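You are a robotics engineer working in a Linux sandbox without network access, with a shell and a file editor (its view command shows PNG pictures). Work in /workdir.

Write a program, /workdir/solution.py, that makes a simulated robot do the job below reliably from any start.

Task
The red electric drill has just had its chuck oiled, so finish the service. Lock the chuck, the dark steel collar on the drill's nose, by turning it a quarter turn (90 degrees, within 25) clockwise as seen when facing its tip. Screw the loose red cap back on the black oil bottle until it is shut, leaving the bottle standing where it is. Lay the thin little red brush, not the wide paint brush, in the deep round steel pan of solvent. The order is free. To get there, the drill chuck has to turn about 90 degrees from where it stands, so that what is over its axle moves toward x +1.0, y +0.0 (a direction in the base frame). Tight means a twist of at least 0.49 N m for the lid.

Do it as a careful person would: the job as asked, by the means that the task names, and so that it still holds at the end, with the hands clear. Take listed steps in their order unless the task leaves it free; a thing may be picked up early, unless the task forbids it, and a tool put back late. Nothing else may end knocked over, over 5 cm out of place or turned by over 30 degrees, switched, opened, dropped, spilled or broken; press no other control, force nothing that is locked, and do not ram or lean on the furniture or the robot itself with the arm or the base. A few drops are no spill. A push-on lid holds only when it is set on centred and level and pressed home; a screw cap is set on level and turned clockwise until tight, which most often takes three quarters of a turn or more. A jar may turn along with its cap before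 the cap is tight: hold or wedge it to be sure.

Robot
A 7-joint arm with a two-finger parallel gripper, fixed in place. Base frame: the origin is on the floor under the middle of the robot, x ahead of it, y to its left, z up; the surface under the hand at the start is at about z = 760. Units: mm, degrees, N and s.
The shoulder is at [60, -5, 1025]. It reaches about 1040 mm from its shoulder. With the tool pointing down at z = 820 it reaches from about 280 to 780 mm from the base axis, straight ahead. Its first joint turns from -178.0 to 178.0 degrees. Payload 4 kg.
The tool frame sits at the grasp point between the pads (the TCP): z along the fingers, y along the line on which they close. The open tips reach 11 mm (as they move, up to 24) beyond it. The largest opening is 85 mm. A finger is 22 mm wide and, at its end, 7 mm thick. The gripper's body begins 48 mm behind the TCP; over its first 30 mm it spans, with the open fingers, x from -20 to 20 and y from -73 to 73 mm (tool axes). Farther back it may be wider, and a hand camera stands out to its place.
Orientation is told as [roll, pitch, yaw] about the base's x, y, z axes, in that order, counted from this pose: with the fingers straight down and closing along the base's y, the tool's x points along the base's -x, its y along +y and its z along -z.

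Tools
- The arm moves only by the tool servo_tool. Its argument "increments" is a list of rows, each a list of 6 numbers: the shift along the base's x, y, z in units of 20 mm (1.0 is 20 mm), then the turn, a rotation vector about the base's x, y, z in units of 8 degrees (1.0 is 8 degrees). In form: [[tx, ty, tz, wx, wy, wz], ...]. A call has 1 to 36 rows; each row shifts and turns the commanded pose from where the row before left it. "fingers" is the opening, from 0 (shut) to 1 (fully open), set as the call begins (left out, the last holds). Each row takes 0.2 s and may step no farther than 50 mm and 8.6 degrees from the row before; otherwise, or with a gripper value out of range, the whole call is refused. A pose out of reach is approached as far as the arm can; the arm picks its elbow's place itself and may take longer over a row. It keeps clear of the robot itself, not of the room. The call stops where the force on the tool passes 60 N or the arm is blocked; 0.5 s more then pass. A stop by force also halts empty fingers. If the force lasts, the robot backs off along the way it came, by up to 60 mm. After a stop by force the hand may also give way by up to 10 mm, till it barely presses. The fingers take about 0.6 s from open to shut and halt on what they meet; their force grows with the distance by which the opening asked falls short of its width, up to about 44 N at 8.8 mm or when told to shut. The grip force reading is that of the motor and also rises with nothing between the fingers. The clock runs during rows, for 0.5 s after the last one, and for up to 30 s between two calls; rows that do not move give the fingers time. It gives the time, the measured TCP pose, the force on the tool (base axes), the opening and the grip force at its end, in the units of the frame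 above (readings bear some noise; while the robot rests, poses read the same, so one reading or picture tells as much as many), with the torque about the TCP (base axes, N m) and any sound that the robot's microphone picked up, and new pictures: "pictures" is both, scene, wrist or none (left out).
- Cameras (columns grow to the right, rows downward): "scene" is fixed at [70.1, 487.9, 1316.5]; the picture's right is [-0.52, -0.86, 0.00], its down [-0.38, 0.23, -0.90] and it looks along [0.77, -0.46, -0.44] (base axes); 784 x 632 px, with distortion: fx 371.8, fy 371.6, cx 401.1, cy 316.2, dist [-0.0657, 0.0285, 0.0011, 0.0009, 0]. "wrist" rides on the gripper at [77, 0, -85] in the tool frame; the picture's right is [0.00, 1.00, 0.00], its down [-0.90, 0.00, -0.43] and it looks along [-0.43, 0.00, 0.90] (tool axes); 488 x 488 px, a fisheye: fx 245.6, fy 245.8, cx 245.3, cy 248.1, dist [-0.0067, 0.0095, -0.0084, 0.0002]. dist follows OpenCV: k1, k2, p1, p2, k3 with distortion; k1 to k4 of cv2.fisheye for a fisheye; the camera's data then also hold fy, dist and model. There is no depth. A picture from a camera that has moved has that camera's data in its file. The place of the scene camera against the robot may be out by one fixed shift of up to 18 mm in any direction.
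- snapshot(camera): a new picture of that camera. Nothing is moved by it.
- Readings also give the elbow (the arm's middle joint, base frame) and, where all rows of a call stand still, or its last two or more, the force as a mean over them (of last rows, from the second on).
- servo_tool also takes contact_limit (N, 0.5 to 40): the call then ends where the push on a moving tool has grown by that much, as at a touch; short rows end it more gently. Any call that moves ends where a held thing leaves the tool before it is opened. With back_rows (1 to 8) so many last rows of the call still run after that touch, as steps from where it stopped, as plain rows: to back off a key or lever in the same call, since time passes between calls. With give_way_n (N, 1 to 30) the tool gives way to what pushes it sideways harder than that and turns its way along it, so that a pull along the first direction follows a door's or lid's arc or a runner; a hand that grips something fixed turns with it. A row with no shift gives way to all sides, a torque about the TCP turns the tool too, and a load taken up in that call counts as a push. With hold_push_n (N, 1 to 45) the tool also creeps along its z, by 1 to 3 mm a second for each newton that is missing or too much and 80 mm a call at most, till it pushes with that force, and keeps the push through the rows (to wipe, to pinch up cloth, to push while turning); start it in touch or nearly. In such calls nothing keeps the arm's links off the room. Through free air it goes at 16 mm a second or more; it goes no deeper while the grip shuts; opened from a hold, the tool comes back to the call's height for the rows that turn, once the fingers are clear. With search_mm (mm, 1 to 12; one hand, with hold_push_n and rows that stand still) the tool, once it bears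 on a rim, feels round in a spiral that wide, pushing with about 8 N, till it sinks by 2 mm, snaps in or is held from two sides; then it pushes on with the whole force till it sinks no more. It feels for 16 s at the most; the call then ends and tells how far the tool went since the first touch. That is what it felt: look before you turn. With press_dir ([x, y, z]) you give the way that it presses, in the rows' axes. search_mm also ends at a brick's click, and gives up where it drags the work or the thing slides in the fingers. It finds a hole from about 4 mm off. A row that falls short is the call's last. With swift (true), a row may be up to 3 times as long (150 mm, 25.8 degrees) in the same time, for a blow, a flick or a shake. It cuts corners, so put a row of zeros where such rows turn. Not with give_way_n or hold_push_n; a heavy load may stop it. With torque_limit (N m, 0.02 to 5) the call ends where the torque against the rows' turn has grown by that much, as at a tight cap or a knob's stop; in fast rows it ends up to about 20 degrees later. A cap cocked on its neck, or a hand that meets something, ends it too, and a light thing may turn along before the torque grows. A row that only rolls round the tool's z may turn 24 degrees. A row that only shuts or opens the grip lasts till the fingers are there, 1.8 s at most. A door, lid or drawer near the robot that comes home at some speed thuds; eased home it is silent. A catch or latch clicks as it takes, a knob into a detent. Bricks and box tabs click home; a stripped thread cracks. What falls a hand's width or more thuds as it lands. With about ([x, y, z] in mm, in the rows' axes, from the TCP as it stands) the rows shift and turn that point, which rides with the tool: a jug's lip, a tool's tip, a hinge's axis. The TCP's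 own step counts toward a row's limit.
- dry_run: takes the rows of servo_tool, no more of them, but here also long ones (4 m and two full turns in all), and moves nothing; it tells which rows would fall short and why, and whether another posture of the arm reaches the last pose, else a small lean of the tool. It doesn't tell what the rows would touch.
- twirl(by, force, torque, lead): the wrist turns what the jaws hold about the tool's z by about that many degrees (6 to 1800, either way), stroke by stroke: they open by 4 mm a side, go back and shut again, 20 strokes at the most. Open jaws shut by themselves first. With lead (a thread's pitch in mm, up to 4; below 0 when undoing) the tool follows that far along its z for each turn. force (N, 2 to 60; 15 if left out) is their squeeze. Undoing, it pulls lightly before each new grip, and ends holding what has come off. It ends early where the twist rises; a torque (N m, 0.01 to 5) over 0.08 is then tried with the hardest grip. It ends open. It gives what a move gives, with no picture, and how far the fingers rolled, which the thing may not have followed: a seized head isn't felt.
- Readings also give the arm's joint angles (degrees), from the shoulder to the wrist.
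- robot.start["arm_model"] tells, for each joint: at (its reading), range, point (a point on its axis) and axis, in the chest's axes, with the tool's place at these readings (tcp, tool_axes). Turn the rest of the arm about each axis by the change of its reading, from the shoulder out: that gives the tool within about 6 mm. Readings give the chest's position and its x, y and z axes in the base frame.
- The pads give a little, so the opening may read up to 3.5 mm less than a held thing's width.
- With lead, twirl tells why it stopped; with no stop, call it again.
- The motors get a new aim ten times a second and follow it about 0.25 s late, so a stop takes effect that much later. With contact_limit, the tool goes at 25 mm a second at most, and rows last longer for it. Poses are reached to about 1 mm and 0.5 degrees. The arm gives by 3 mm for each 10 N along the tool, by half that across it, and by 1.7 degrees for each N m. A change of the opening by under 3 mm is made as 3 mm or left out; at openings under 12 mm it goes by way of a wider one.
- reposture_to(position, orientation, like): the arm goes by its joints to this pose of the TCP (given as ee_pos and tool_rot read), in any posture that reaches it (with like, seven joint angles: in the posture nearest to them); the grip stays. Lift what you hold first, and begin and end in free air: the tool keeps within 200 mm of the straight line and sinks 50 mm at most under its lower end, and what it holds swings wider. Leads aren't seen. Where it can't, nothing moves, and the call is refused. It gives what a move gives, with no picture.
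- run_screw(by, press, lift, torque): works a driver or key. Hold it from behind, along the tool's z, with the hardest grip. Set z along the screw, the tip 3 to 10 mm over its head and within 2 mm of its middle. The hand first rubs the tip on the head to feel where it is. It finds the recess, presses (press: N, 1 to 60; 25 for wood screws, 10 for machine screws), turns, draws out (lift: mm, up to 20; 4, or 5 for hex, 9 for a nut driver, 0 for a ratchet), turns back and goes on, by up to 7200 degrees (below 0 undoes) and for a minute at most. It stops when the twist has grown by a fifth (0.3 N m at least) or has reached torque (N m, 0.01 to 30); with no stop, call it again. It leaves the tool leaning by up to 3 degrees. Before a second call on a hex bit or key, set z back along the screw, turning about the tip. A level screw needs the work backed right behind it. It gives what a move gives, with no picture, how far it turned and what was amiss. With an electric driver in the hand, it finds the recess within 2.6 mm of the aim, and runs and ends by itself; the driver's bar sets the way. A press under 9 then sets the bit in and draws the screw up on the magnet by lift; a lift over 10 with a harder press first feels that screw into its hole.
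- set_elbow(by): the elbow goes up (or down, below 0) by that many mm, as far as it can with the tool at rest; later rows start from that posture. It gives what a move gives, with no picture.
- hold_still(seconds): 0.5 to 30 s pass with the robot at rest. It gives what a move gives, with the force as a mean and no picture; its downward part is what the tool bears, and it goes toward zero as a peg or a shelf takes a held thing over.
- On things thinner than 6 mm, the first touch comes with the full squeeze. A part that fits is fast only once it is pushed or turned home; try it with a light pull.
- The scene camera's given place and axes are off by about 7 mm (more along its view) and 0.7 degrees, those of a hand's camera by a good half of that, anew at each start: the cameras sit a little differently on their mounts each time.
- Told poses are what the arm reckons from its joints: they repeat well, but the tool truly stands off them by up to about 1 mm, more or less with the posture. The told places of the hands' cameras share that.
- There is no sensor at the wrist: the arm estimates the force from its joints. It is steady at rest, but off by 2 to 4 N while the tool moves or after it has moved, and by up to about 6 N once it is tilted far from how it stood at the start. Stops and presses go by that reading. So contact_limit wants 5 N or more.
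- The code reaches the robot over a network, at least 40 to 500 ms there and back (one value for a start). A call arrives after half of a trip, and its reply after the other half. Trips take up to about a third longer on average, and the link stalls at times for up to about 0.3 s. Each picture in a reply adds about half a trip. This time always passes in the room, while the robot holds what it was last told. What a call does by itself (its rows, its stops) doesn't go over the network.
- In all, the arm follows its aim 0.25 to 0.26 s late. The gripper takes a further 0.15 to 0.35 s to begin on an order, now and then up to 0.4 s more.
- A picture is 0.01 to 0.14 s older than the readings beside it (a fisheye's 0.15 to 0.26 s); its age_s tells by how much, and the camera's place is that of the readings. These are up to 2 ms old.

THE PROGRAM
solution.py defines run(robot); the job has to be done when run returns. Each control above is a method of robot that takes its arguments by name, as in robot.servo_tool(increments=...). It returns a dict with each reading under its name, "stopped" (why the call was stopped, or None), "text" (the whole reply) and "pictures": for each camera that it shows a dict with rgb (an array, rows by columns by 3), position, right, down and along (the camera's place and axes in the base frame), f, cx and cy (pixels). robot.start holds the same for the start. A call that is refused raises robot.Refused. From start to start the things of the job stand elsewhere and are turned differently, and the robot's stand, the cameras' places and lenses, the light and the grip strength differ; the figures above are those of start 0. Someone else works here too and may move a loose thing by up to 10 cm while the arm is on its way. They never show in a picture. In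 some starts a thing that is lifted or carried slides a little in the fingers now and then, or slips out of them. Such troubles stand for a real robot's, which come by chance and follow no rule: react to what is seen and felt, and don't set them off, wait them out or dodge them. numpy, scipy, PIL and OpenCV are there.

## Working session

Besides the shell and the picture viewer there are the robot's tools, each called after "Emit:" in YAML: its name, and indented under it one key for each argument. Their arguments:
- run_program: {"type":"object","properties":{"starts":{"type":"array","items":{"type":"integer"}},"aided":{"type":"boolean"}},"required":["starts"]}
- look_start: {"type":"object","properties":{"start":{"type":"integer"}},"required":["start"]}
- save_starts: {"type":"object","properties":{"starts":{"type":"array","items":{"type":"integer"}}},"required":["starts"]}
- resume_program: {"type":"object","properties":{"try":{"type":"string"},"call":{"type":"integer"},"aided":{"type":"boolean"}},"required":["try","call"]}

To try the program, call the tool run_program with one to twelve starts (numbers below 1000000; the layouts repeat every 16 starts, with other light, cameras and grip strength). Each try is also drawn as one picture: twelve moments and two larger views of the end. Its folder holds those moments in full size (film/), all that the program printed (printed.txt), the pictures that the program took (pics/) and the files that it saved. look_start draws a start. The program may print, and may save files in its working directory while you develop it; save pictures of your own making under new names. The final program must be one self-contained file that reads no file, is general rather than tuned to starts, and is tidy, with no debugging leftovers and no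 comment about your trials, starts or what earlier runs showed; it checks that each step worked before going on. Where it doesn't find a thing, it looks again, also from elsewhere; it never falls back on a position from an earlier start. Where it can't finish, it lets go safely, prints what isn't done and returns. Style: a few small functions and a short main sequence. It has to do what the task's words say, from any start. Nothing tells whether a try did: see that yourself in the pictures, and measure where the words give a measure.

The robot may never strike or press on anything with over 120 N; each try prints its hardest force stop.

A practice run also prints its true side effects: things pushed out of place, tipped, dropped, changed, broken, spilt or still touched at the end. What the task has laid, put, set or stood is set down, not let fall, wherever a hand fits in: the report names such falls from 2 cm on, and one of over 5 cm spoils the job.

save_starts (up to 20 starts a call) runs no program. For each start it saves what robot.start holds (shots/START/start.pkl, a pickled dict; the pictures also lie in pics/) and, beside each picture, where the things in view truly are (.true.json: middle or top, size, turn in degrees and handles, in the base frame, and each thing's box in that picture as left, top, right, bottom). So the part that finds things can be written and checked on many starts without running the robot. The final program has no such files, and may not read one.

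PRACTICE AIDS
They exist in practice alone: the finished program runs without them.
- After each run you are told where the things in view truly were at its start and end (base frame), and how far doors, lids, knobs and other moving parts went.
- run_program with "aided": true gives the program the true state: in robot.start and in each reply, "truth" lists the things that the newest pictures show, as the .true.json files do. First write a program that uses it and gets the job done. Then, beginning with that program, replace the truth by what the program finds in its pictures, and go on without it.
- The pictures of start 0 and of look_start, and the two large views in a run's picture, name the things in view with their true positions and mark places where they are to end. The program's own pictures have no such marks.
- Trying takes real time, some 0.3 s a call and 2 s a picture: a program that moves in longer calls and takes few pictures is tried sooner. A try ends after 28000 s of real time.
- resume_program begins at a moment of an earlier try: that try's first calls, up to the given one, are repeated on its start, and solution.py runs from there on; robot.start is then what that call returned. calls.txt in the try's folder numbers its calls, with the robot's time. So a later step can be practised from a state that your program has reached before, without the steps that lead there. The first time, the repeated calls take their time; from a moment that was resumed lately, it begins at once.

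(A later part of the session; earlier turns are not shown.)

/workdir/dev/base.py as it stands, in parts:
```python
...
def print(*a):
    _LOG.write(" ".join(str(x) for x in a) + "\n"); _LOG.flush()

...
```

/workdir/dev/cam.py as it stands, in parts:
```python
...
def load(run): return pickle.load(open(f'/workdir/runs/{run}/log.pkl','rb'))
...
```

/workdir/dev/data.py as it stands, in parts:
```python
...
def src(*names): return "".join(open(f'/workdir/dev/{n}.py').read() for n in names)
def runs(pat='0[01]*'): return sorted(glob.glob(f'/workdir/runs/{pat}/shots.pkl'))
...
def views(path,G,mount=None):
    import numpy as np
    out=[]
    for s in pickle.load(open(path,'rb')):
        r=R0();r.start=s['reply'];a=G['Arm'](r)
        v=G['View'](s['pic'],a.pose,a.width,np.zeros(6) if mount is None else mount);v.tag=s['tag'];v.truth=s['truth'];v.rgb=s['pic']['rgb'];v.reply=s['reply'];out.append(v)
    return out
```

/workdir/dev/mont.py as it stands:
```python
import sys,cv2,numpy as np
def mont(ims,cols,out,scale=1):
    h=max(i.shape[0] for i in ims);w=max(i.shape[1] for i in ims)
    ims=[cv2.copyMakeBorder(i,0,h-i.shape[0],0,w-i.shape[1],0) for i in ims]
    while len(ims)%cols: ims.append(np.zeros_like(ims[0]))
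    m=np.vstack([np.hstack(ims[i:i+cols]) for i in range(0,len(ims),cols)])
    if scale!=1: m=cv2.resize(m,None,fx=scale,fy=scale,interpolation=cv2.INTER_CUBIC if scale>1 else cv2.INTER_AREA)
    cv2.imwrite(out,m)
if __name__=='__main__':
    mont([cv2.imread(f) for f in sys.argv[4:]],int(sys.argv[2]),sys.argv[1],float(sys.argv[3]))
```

```bash
cd /workdir && cat dev/camera.py dev/fit.py dev/collect.py dev/data.py
```

```text
# ---------------------------------------------------------------- camera

def sample(image, uv):
    """Bilinear look-up of an image at an array of pixel positions."""
    flat = np.asarray(uv, np.float32).reshape(-1, uv.shape[-2], 2)
    values = cv2.remap(image, flat, None, cv2.INTER_LINEAR, borderMode=cv2.BORDER_CONSTANT)
    return values.reshape(uv.shape[:-1] + image.shape[2:])


class View:
    """A picture of the wrist camera, with the camera's pose corrected for its mounting."""

    def __init__(self, picture, tool, opening, mount):
        self.tool, self.opening = tool, opening
        self.focal = np.array([picture["f"], picture["fy"]])
        self.centre = np.array([picture["cx"], picture["cy"]])
        self.dist = np.array(picture["dist"], float)
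        axes = np.array([picture["right"], picture["down"], picture["along"]], float).T
        self.told = np.array(picture["position"], float), Rotation.from_matrix(axes).as_matrix()
        self.remount(mount)
        self.free = self.past_the_hand(picture["rgb"].shape)
        rgb = cv2.GaussianBlur(picture["rgb"].astype(np.float32), (0, 0), 0.6)
        grey = np.median(rgb[self.free > 0], axis=0)
        self.colour = rgb / grey.astype(np.float32)
        r, g, b = cv2.split(self.colour)
        self.light = np.log((r + g + b) / 3 + 0.08)
        self.red = (r - np.maximum(g, b)) / (r + 0.15)
        self.yellow = (np.minimum(r, g) - b) / (g + 0.15)

    def remount(self, mount):
        """Apply a shift and a turn, both in the camera's own axes, to its told pose."""
        eye, axes = self.told
        self.eye, self.axes = eye + axes @ mount[:3], axes @ turn(mount[3:6])

    def bend(self, angle):
        return 1 + np.polyval(self.dist[::-1], angle ** 2) * angle ** 2

    def project(self, points):
        q = (points - self.eye) @ self.axes
        off = np.hypot(q[..., 0], q[..., 1]) + 1e-9
        angle = np.minimum(np.arctan2(off, q[..., 2]), 1.5)
        return q[..., :2] * (angle * self.bend(angle) / off)[..., None] * self.focal + self.centre

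    def rays(self, uv):
        m = (uv - self.centre) / self.focal
        angle = off = np.hypot(m[..., 0], m[..., 1]) + 1e-9
        for _ in range(4):
            angle = off / self.bend(angle)
        return np.concatenate([m * (np.sin(angle) / off)[..., None], np.cos(angle)[..., None]], -1) @ self.axes.T

    def on_plane(self, uv, z):
        rays = self.rays(uv)
        return self.eye + rays * ((z - self.eye[2]) / rays[..., 2])[..., None]

    def past_the_hand(self, shape):
        """Mask of the pixels that show the room, and not the gripper or the lens's rim."""
        rays = self.rays(np.dstack(np.meshgrid(np.arange(shape[1]), np.arange(shape[0]))))
        in_lens = rays @ self.axes[:, 2] > np.cos(np.radians(61))
        eye, rays = (self.eye - self.tool.p) @ self.tool.R, rays @ self.tool.R
        front = eye + rays * ((14 - eye[0]) / np.minimum(rays[..., 0], -1e-6))[..., None]
        back = eye + rays * ((-14 - eye[0]) / np.minimum(rays[..., 0], -1e-6))[..., None]
        beyond = front[..., 2] > finger_reach(self.opening) + 6
        between = (np.abs(back[..., 1]) < self.opening / 2 - 4) & (front[..., 2] > -26)
        return (in_lens & (beyond | between)).astype(np.float32)


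def finger_reach(opening):
    """How far the finger tips reach beyond the TCP."""
    return 24 - 13 * (min(max(opening, 0), FULL_OPENING) / FULL_OPENING) ** 2.6


class Grid:
    """A level raster onto which pictures are mapped."""

    def __init__(self, low, high, cell, z):
        self.low, self.cell, self.z = np.array(low, float), cell, z
        x, y = np.meshgrid(np.arange(low[0], high[0], cell), np.arange(low[1], high[1], cell))
        self.points = np.dstack([x, y, np.full_like(x, z)]).astype(float)

    def map(self, view, image):
        return sample(image, view.project(self.points))

    def place(self, cells):
        xy = self.low + np.asarray(cells, float) * self.cell
        return np.concatenate([xy, np.full(xy.shape[:-1] + (1,), self.z)], -1)


def grain(view, grid):
    """The bench's grain as seen from straight above, and where it is seen well."""
    light = grid.map(view, view.light)
    steep = (view.eye[2] - grid.z) / np.linalg.norm(grid.points - view.eye, axis=2) > 0.6
    plain = (grid.map(view, view.free) > 0.99) & steep & (grid.map(view, view.red) < 0.2) & (light > -0.9)
    detail = cv2.GaussianBlur(light, (0, 0), 1.0) - cv2.GaussianBlur(light, (0, 0), 5.0)
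    return np.tanh(detail * 8), cv2.blur(plain.astype(np.float32), (31, 31)) > 0.97


def match_grain(first, second, search, half=14):
    """Pairs of cells at which two maps of the grain show the same spot."""
    both = (first[1] & second[1]).astype(np.uint8)
    edge = half + search
    both[:edge] = both[-edge:] = both[:, :edge] = both[:, -edge:] = 0
    corners = cv2.goodFeaturesToTrack(first[0], 90, 0.01, 14, mask=both, blockSize=15)
    pairs = []
    for x, y in ([] if corners is None else corners[:, 0].astype(int)):
        fit = cv2.matchTemplate(second[0][y - edge:y + edge + 1, x - edge:x + edge + 1],
                                first[0][y - half:y + half + 1, x - half:x + half + 1], cv2.TM_CCOEFF_NORMED)
        _, best, _, (i, j) = cv2.minMaxLoc(fit)
        if best > 0.6 and 0 < i < 2 * search and 0 < j < 2 * search:
            sub = [(a - c) / (2 * (a - 2 * b + c) - 1e-9) for a, b, c in (fit[j, i - 1:i + 2], fit[j - 1:j + 2, i])]
            pairs.append([[x, y], [x + i - search + sub[0], y + j - search + sub[1]]])
    return np.reshape(pairs, (-1, 2, 2))


def calibrate(views, bench):
    """The camera's mounting error and the bench's height that make all views of the grain agree."""
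    start = np.r_[np.zeros(6), bench]
    best, spread = start, np.array([3, 3, 7, 0.4, 0.4, 0.4, 20])
    for search in (16, 4):
        grid = Grid(WORK_AREA[0], WORK_AREA[1], 1.6, best[6])
        maps = [grain(view, grid) for view in views]
        ties = []
        for i, a in enumerate(views):
            for j, b in enumerate(views[:i]):
                spots = grid.place(match_grain(maps[i], maps[j], search))
                ties.append((a, a.project(spots[:, 0]), b, b.project(spots[:, 1])))

        def gaps(x):
            for view in views:
                view.remount(x)
            return np.vstack([a.on_plane(u, x[6]) - b.on_plane(v, x[6]) for a, u, b, v in ties])[:, :2]

        for scale in (4.0, 0.7):
            best = least_squares(lambda x: np.r_[gaps(x).ravel(), (x - start) / spread], best,
                                 loss="cauchy", f_scale=scale, x_scale=spread).x
        agreeing = int(np.sum(np.linalg.norm(gaps(best), axis=1) < 1.5))
    return best[:6], best[6], agreeing


# ---------------------------------------------------------------- fitting outlines

def rings(*sections, count=32):
    """Points on level sections, each given as (height, half length, half width, squareness)."""
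    angle = np.linspace(0, 2 * np.pi, count, endpoint=False)
    c, s = np.cos(angle), np.sin(angle)
    return np.vstack([np.c_[a * np.sign(c) * np.abs(c) ** (2 / n), b * np.sign(s) * np.abs(s) ** (2 / n), 0 * c + z]
                      for z, a, b, n in sections])


def lathe(*profile):
    """Points on a round body along z, given as (height, radius) pairs."""
    return rings(*[(z, r, r, 2) for z, r in profile])


def placed(points, origin, yaw=0.0):
    c, s = np.cos(np.radians(yaw)), np.sin(np.radians(yaw))
    return points @ np.array([[c, s, 0], [-s, c, 0], [0, 0, 1]]) + origin


def edge_steps(view, image, points, gap, count=96):
    """How the image changes, going outwards, along the convex outline of some points, and where that is seen."""
    hull = cv2.convexHull(view.project(points).astype(np.float32))[:, 0]
    sides = np.roll(hull, -1, axis=0) - hull
    lengths = np.linalg.norm(sides, axis=1) + 1e-6
    ends = np.cumsum(lengths)
    way = (np.arange(count) + 0.5) / count * ends[-1]
    k = np.searchsorted(ends, way)
    along = sides[k] / lengths[k, None]
    spots = hull[k] + along * (way - ends[k] + lengths[k])[:, None]
    outward = along[:, ::-1] * [1, -1]
    probes = spots + np.array([-gap, -gap / 2, gap / 2, gap])[:, None, None] * outward
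    values = sample(image, probes)
    return (values[2] + values[3] - values[0] - values[1]) / 2, sample(view.free, probes).min(axis=0)


def darker_inside(view, points, gap):
    steps, seen = edge_steps(view, view.light, points, gap)
    return np.mean(np.tanh(steps * 1.5) * seen)


def redder_inside(view, points, gap):
    steps, seen = edge_steps(view, view.red, points, gap)
    return np.mean(np.tanh(-steps * 2) * seen)


def any_edge(view, points, gap):
    light, seen = edge_steps(view, view.light, points, gap)
    yellow, _ = edge_steps(view, view.yellow, points, gap)
    return np.mean(np.tanh(2 * np.hypot(light, 1.5 * yellow)) * seen)


def climb(score, guess, reach, gaps=(5.0, 1.5)):
    """The parameters near a guess with the best score(parameters, gap), and that score."""
    x, reach = np.array(guess, float), np.array(reach, float)
    for gap in gaps:
        simplex = np.vstack([x, x + np.diag(reach * gap / gaps[0])])
        result = minimize(lambda y: -score(y, gap), x, method="Nelder-Mead",
                          options=dict(initial_simplex=simplex, xatol=0.05, fatol=1e-4))
        x = result.x
    return x, -result.fun


import pickle
SURVEY = [((520, 120, 340), -15, (0, 0, 0)), ((480, 30, 340), -90, (25, 0, 0)), ((440, 330, 370), -140, (0, 0, 0)),
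          ((460, 100, 380), -175, (0, -22, 0)), ((480, -160, 370), -200, (0, 0, 0)), ((520, 220, 340), -270, (-20, 0, 0))]
def run(robot):
    arm = Arm(robot); shots = []; T = {}; notes = []
    def shot(tag):
        arm.rest()
        r = robot.snapshot(camera="wrist")
        for t in r.get("truth", []): T[t["name"]] = t
        shots.append(dict(tag=tag, pic=r["pictures"]["wrist"], reply={k: v for k, v in arm.reply.items() if k != "pictures"}, truth={k: dict(v) for k, v in T.items()}, keys=list(r.keys())))
    def travel(pose):
        top = 760 + TRAVEL
        a, b = arm.pose, pose
        arm.move(Pose(at(a.p, max(top, a.p[2])), a.yaw, a.lean).within_reach(), Pose(at(b.p, max(top, b.p[2])), b.yaw, b.lean).within_reach(), b.within_reach())
    try:
        arm.read(robot.reposture_to(position=[520, 120, 1100], orientation=[0, 0, -15], like=[15, 25, 0, 65, 0, 90, 150]))
        for p, yaw, lean in SURVEY:
            arm.move(Pose(np.array(p) + [0, 0, 760], yaw, lean)); shot("survey")
        b = T["small grease brush"]; c = np.array(b["centre"]); mid = bearing(c - SHOULDER) - 180
        bot = np.array(T["motor oil bottle"]["centre"])
        yaw = min((wrist_yaw(c, b["yaw"] + k) for k in (0, 180)), key=lambda y: heading(y + 180) @ (bot - c) * (np.linalg.norm(bot - c) < 260) + abs(y - mid) * 0.1 + 1000 * (abs(y - mid) > 160))
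        travel(Pose(at(c, 900), yaw)); shot("brush")
        c = np.array(T["parts wash pan"]["centre"])
        travel(Pose(at(c, 1000), bearing(c - SHOULDER) - 270)); shot("pan")
        c = np.array(T["lid"]["centre"])
        travel(Pose(at(c, 860), -60)); shot("cap")
        c = np.array(T["motor oil bottle"]["centre"]); az = bearing(c - SHOULDER)
        for k, off in ((-270, 0), (-180, 0), (-90, 0), (-15, 0)):
            travel(Pose(at(c, 1025), az + k)); shot("neck")
        c = np.array(T["drill chuck"]["centre"])
        for th in (-30, -15):
            travel(Pose(c, -90, (-8, th, 0)).backed(130)); shot("chuck")
    except Trouble as e:
        print(e, arm.reply["text"])
    pickle.dump(shots, open("shots.pkl", "wb"))
import pickle,glob,sys,time
sys.path.insert(0,'/workdir/dev')
from mont import mont
def src(*names): return "".join(open(f'/workdir/dev/{n}.py').read() for n in names)
def runs(pat='0[01]*'): return sorted(glob.glob(f'/workdir/runs/{pat}/shots.pkl'))
class R0: pass
def views(path,G,mount=None):
    import numpy as np
    out=[]
    for s in pickle.load(open(path,'rb')):
        r=R0();r.start=s['reply'];a=G['Arm'](r)
        v=G['View'](s['pic'],a.pose,a.width,np.zeros(6) if mount is None else mount);v.tag=s['tag'];v.truth=s['truth'];v.rgb=s['pic']['rgb'];v.reply=s['reply'];out.append(v)
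    return out
```

```bash
cd /workdir && cat dev/mont.py && cat > /tmp/v.py <<'E'
import sys; sys.path.insert(0,'/workdir/dev')
from data import *
exec(src('head','arm','camera','fit'))
cal=pickle.load(open('/workdir/dev/cal.pkl','rb'))
print(list(cal.keys()))
p=runs()[2]
V=views(p,globals(),cal[p][0] if p in cal else None)
print(p,[v.tag for v in V])
print(V[-1].truth.keys())
for k in ["drill chuck","motor oil bottle","small grease brush","parts wash pan","lid","electric drill"]: print(V[-1].truth[k])
im=np.vstack([np.hstack([V[i*5+j].rgb if i*5+j<len(V) else V[0].rgb*0 for j in range(5)]) for i in range(3)])
cv2.imwrite('/tmp/all.png',cv2.resize(im,None,fx=0.75,fy=0.75,interpolation=cv2.INTER_AREA)[...,::-1])
E
python3 /tmp/v.py; nproc
```

```text
import sys,cv2,numpy as np
def mont(ims,cols,out,scale=1):
    h=max(i.shape[0] for i in ims);w=max(i.shape[1] for i in ims)
    ims=[cv2.copyMakeBorder(i,0,h-i.shape[0],0,w-i.shape[1],0) for i in ims]
    while len(ims)%cols: ims.append(np.zeros_like(ims[0]))
    m=np.vstack([np.hstack(ims[i:i+cols]) for i in range(0,len(ims),cols)])
    if scale!=1: m=cv2.resize(m,None,fx=scale,fy=scale,interpolation=cv2.INTER_CUBIC if scale>1 else cv2.INTER_AREA)
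    cv2.imwrite(out,m)
if __name__=='__main__':
    mont([cv2.imread(f) for f in sys.argv[4:]],int(sys.argv[2]),sys.argv[1],float(sys.argv[3]))
['/workdir/runs/009_start7/shots.pkl', '/workdir/runs/010_start0/shots.pkl', '/workdir/runs/010_start1/shots.pkl', '/workdir/runs/010_start10/shots.pkl', '/workdir/runs/010_start11/shots.pkl', '/workdir/runs/010_start12/shots.pkl', '/workdir/runs/010_start13/shots.pkl', '/workdir/runs/010_start14/shots.pkl', '/workdir/runs/010_start15/shots.pkl', '/workdir/runs/010_start3/shots.pkl', '/workdir/runs/010_start5/shots.pkl', '/workdir/runs/010_start6/shots.pkl', '/workdir/runs/010_start9/shots.pkl']
/workdir/runs/010_start1/shots.pkl ['survey', 'survey', 'survey', 'survey', 'survey', 'survey', 'brush', 'pan', 'cap', 'neck', 'neck', 'neck', 'neck', 'chuck', 'chuck']
dict_keys(['drill chuck', 'motor oil bottle', 'small grease brush', 'parts wash pan', 'lid', 'spark plug', 'electric drill', 'drill trigger', 'cylinder head', 'dark grey wire offcut', 'black wire offcut', 'selector wheel', 'roller lever', 'gear selector', 'lever roller', 'spark plug boot'])
{'name': 'drill chuck', 'centre': [650.0, 381.0, 793.0], 'moves': 'turns', 'axis': [0.0, -1.0, 0.0], 'pivot': [650.0, 427.0, 793.0], 'now': -0.0, 'shut_open': [0.0, 360.0]}
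{'name': 'motor oil bottle', 'centre': [615.0, 203.0, 871.0], 'size': [117.0, 58.0, 223.0], 'yaw': -27.0, 'tilt': 0, 'foot_top_z': [760.0, 983.0]}
{'name': 'small grease brush', 'centre': [403.0, 273.0, 765.0], 'size': [161.0, 16.0, 10.0], 'yaw': -178.0, 'tilt': 0, 'foot_top_z': [760.0, 770.0]}
{'name': 'parts wash pan', 'centre': [587.0, -175.0, 798.0], 'size': [240.0, 234.0, 76.0], 'yaw': -27.0, 'tilt': 0, 'foot_top_z': [760.0, 836.0]}
{'name': 'lid', 'centre': [420.0, 380.0, 771.0], 'size': [40.0, 40.0, 22.0], 'yaw': -90.0, 'tilt': 0, 'foot_top_z': [760.0, 782.0]}
{'name': 'electric drill', 'centre': [602.0, 503.0, 793.0], 'size': [193.0, 167.0, 67.0], 'yaw': -90.0, 'tilt': 0, 'foot_top_z': [760.0, 827.0]}
2
```

View /tmp/all.png

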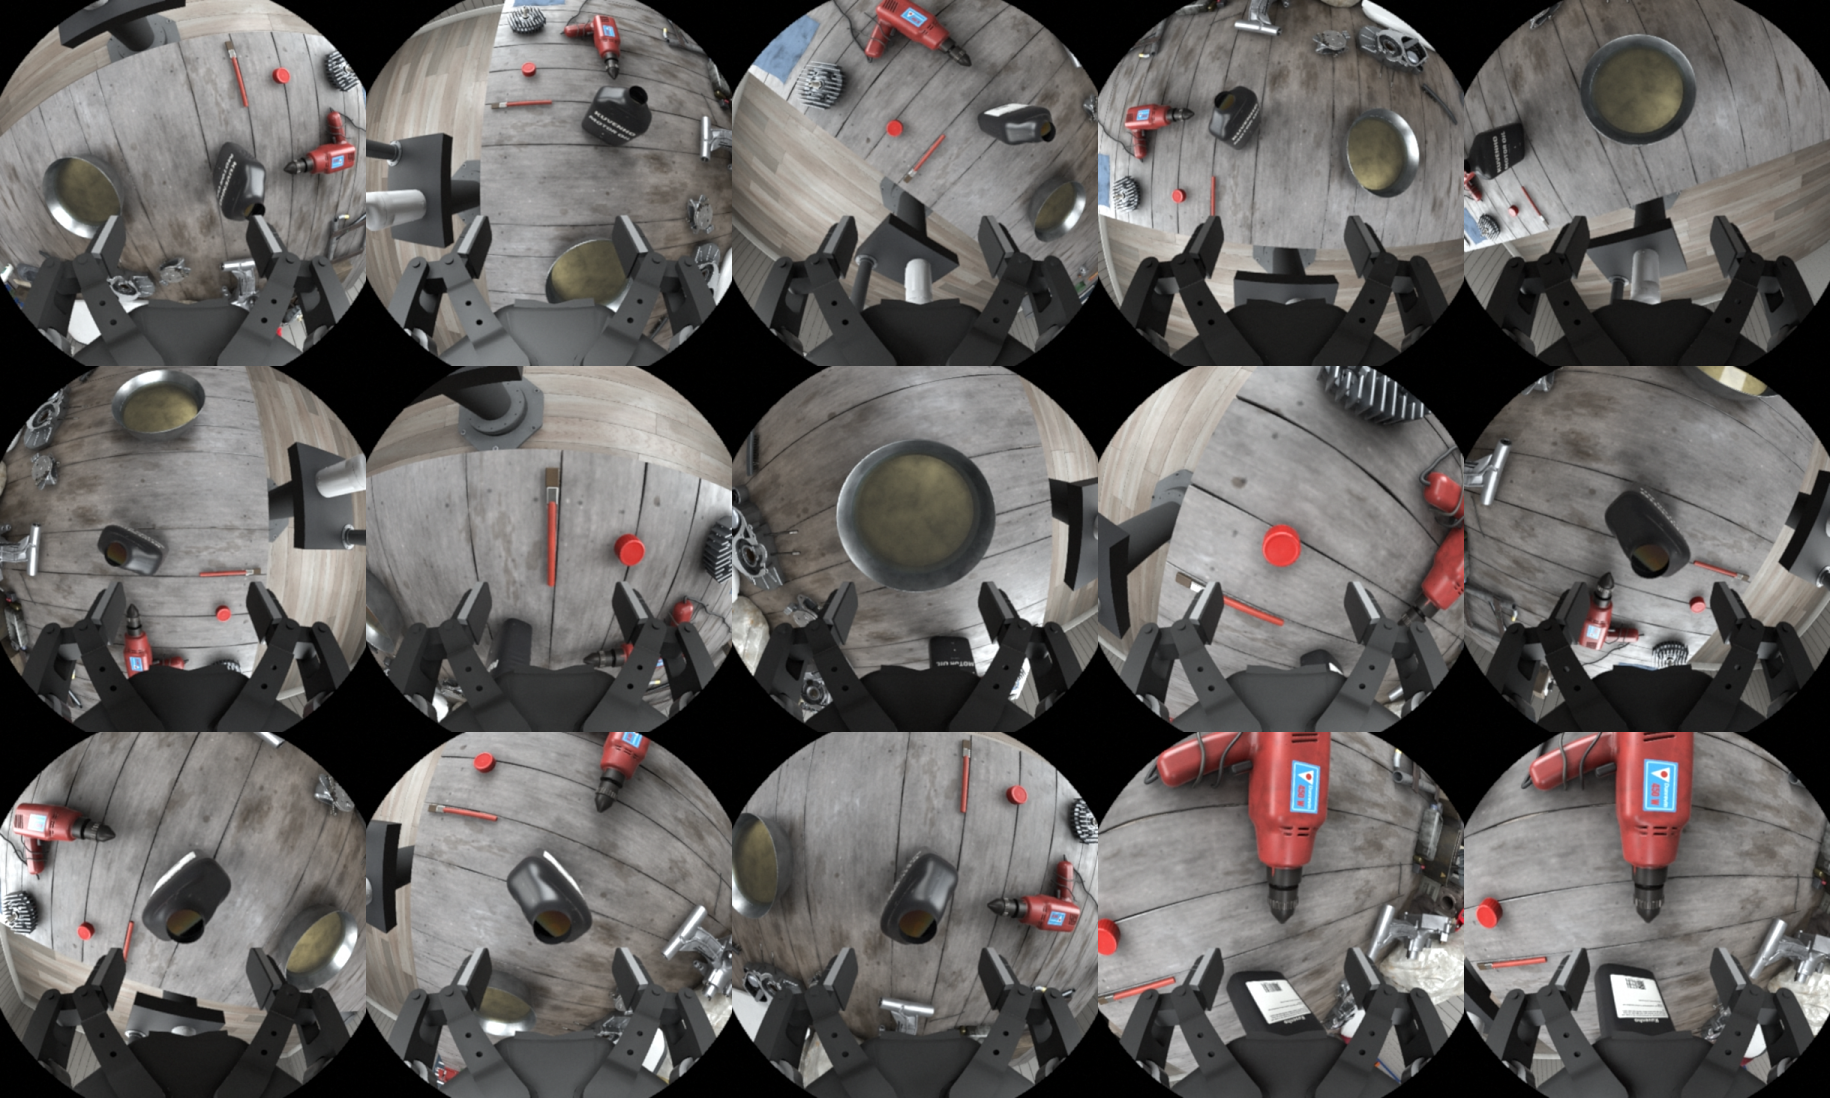

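```bash
cd /workdir && cat > /tmp/v.py <<'E'
import sys; sys.path.insert(0,'/workdir/dev')
from data import *
exec(src('head','arm','camera','fit'))
cal=pickle.load(open('/workdir/dev/cal.pkl','rb'))
ims=[]
for p in runs():
    V=views(p,globals(),cal[p][0])
    im=V[3].rgb[:330,:,::-1].copy(); cv2.putText(im,p.split('/')[-2][4:],(5,20),0,0.7,(255,255,255),2); ims.append(im)
mont(ims,4,'/tmp/all.png')
E
python3 /tmp/v.py
```

```text
(no output)
```

View /tmp/all.png

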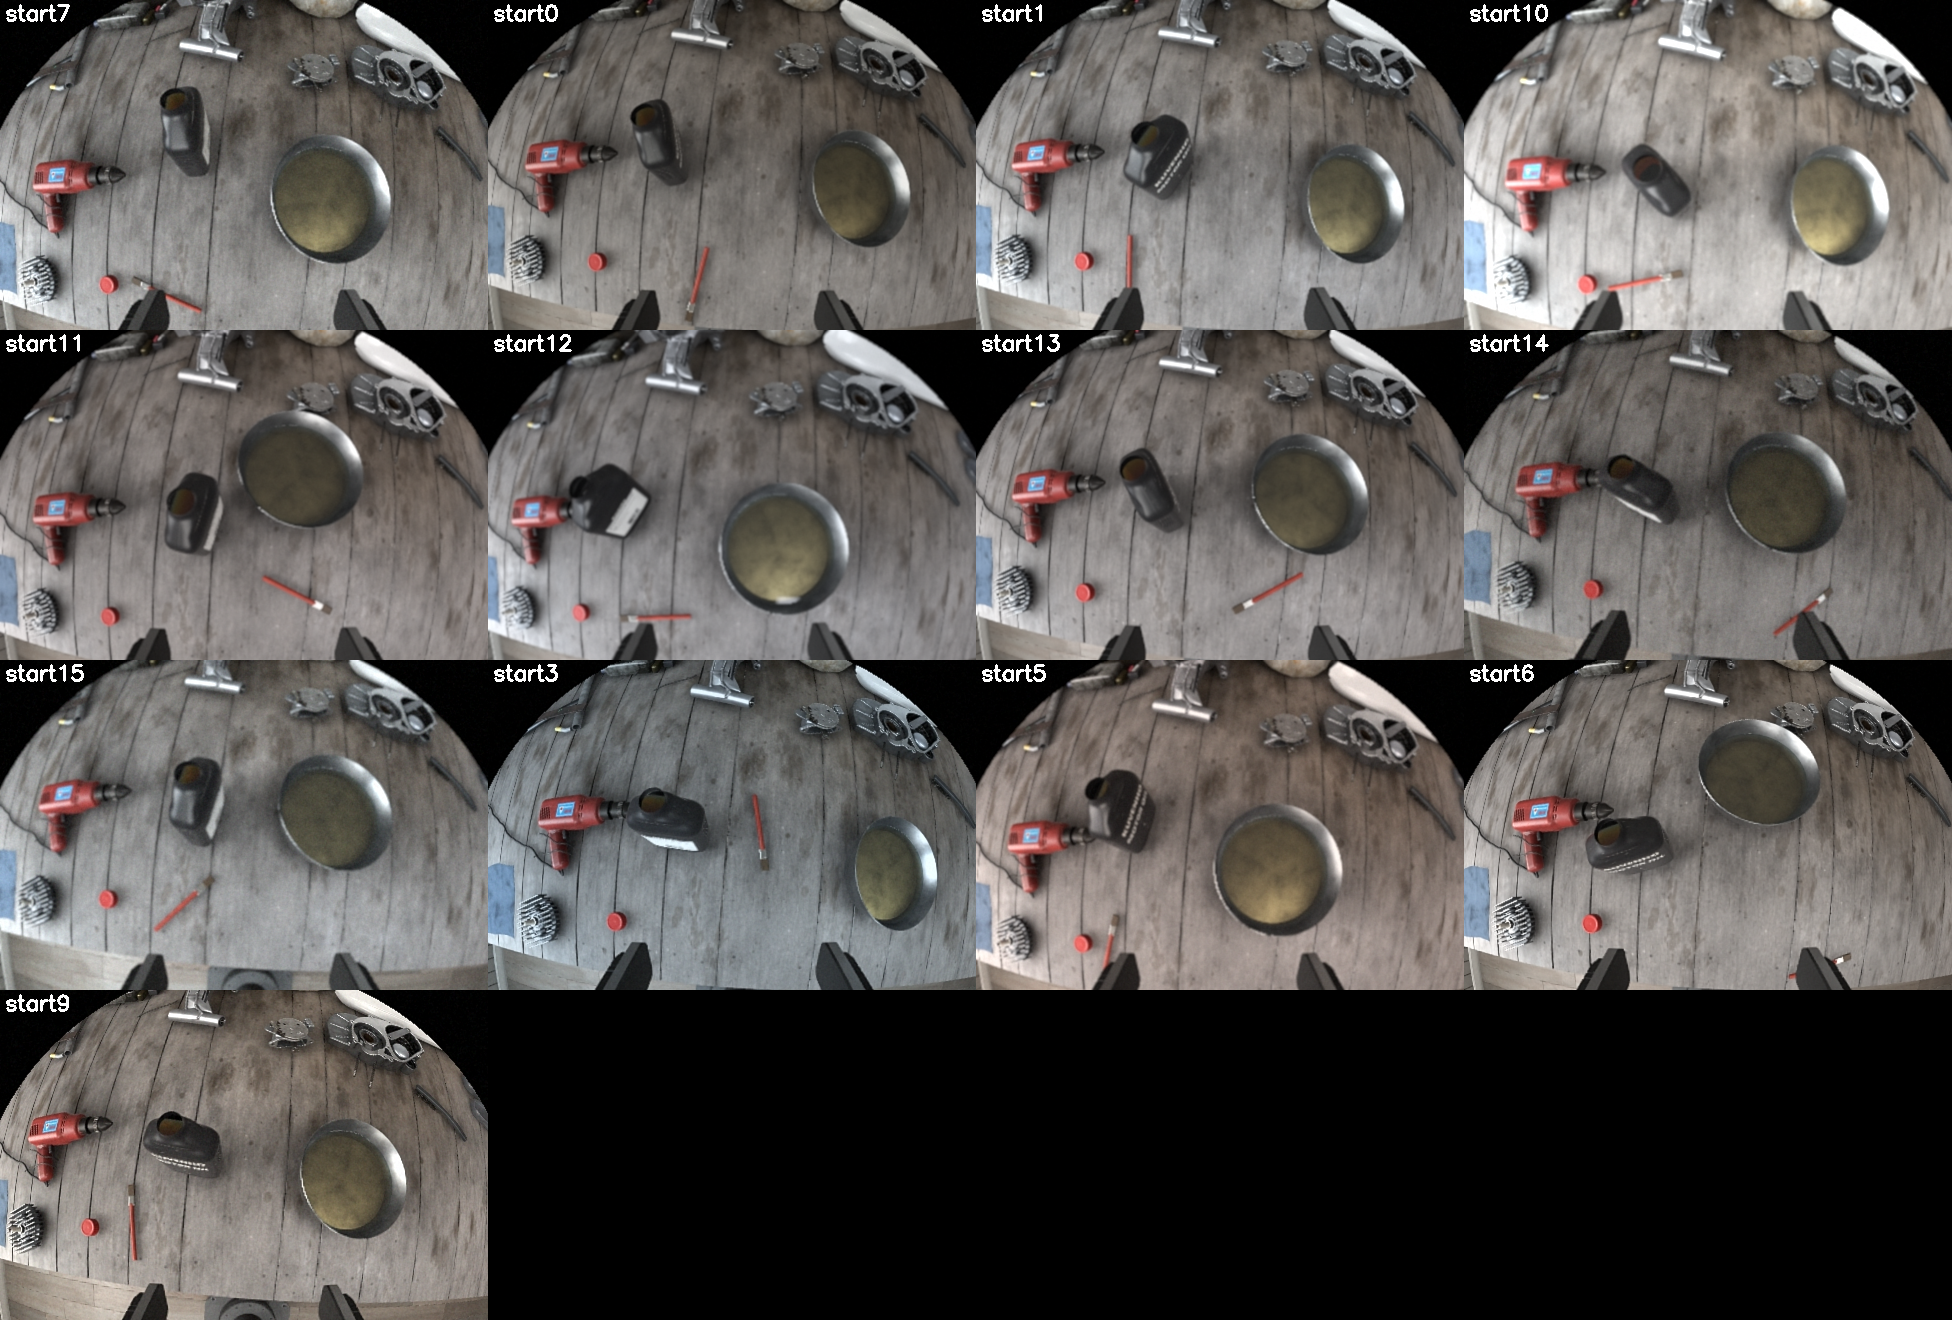

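```bash
cd /workdir && cat > /tmp/v.py <<'E'
import sys; sys.path.insert(0,'/workdir/dev')
from data import *
exec(src('head','arm','camera','fit'))
cal=pickle.load(open('/workdir/dev/cal.pkl','rb'))
N=["drill chuck","motor oil bottle","small grease brush","parts wash pan","lid"]
for p in runs():
    V=views(p,globals(),cal[p][0])
    for n in N:
        c=np.array([v.truth[n]['centre'] for v in V if n in v.truth])
        if np.ptp(c,axis=0).max()>1.5: print(p,n,c.tolist())
    T=V[-1].truth
    print(p.split('/')[-2],[(T[n]['centre'][:2],T[n].get('yaw')) for n in N])
# channel stats
ims=[]
for p in runs()[::3]:
    V=views(p,globals(),cal[p][0])
    v=V[3]
    f=lambda a:(np.clip(a,0,1)*255).astype(np.uint8)[:330]
    ims+= [v.rgb[:330,:,::-1], np.dstack([f(v.red/0.6)]*3), np.dstack([f(v.yellow/0.5)]*3), np.dstack([f(-v.light/1.6)]*3)]
mont(ims,4,'/tmp/all.png',0.85)
E
python3 /tmp/v.py
```

```text
009_start7 [([600.0, 381.0], None), ([664.0, 208.0], -174.0), ([362.0, 248.0], 72.0), ([580.0, -60.0], -38.0), ([370.0, 380.0], -90.0)]
010_start0 [([650.0, 381.0], None), ([647.0, 230.0], 16.0), ([392.0, 156.0], 169.0), ([620.0, -160.0], -24.0), ([420.0, 380.0], -90.0)]
010_start1 [([650.0, 381.0], None), ([615.0, 203.0], -27.0), ([403.0, 273.0], -178.0), ([587.0, -175.0], -27.0), ([420.0, 380.0], -90.0)]
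010_start10 [([600.0, 331.0], None), ([568.0, 171.0], -133.0), ([389.0, 205.0], -73.0), ([578.0, -175.0], -33.0), ([370.0, 330.0], -90.0)]
010_start11 [([600.0, 381.0], None), ([569.0, 182.0], 168.0), ([447.0, -15.0], -112.0), ([690.0, 6.0], 2.0), ([370.0, 380.0], -90.0)]
010_start12 [([600.0, 431.0], None), ([595.0, 318.0], 150.0), ([378.0, 249.0], 98.0), ([538.0, -1.0], -113.0), ([370.0, 430.0], -90.0)]
010_start13 [([650.0, 381.0], None), ([611.0, 219.0], 30.0), ([453.0, -5.0], 122.0), ([652.0, -64.0], 100.0), ([420.0, 380.0], -90.0)]
010_start14 [([650.0, 331.0], None), ([604.0, 220.0], 67.0), ([413.0, -117.0], -49.0), ([644.0, -38.0], -159.0), ([420.0, 330.0], -90.0)]
010_start15 [([700.0, 381.0], None), ([647.0, 182.0], 169.0), ([471.0, 212.0], -45.0), ([677.0, -72.0], -170.0), ([470.0, 380.0], -90.0)]
010_start3 [([650.0, 331.0], None), ([602.0, 206.0], 85.0), ([626.0, 49.0], -168.0), ([572.0, -248.0], 174.0), ([420.0, 330.0], -90.0)]
010_start5 [([600.0, 381.0], None), ([627.0, 270.0], -10.0), ([360.0, 319.0], -13.0), ([553.0, -14.0], -75.0), ([370.0, 380.0], -90.0)]
010_start6 [([650.0, 331.0], None), ([562.0, 226.0], -71.0), ([358.0, -168.0], -73.0), ([744.0, 14.0], -179.0), ([420.0, 330.0], -90.0)]
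010_start9 [([700.0, 431.0], None), ([622.0, 201.0], -99.0), ([489.0, 324.0], 8.0), ([617.0, -120.0], -148.0), ([470.0, 430.0], -90.0)]
```

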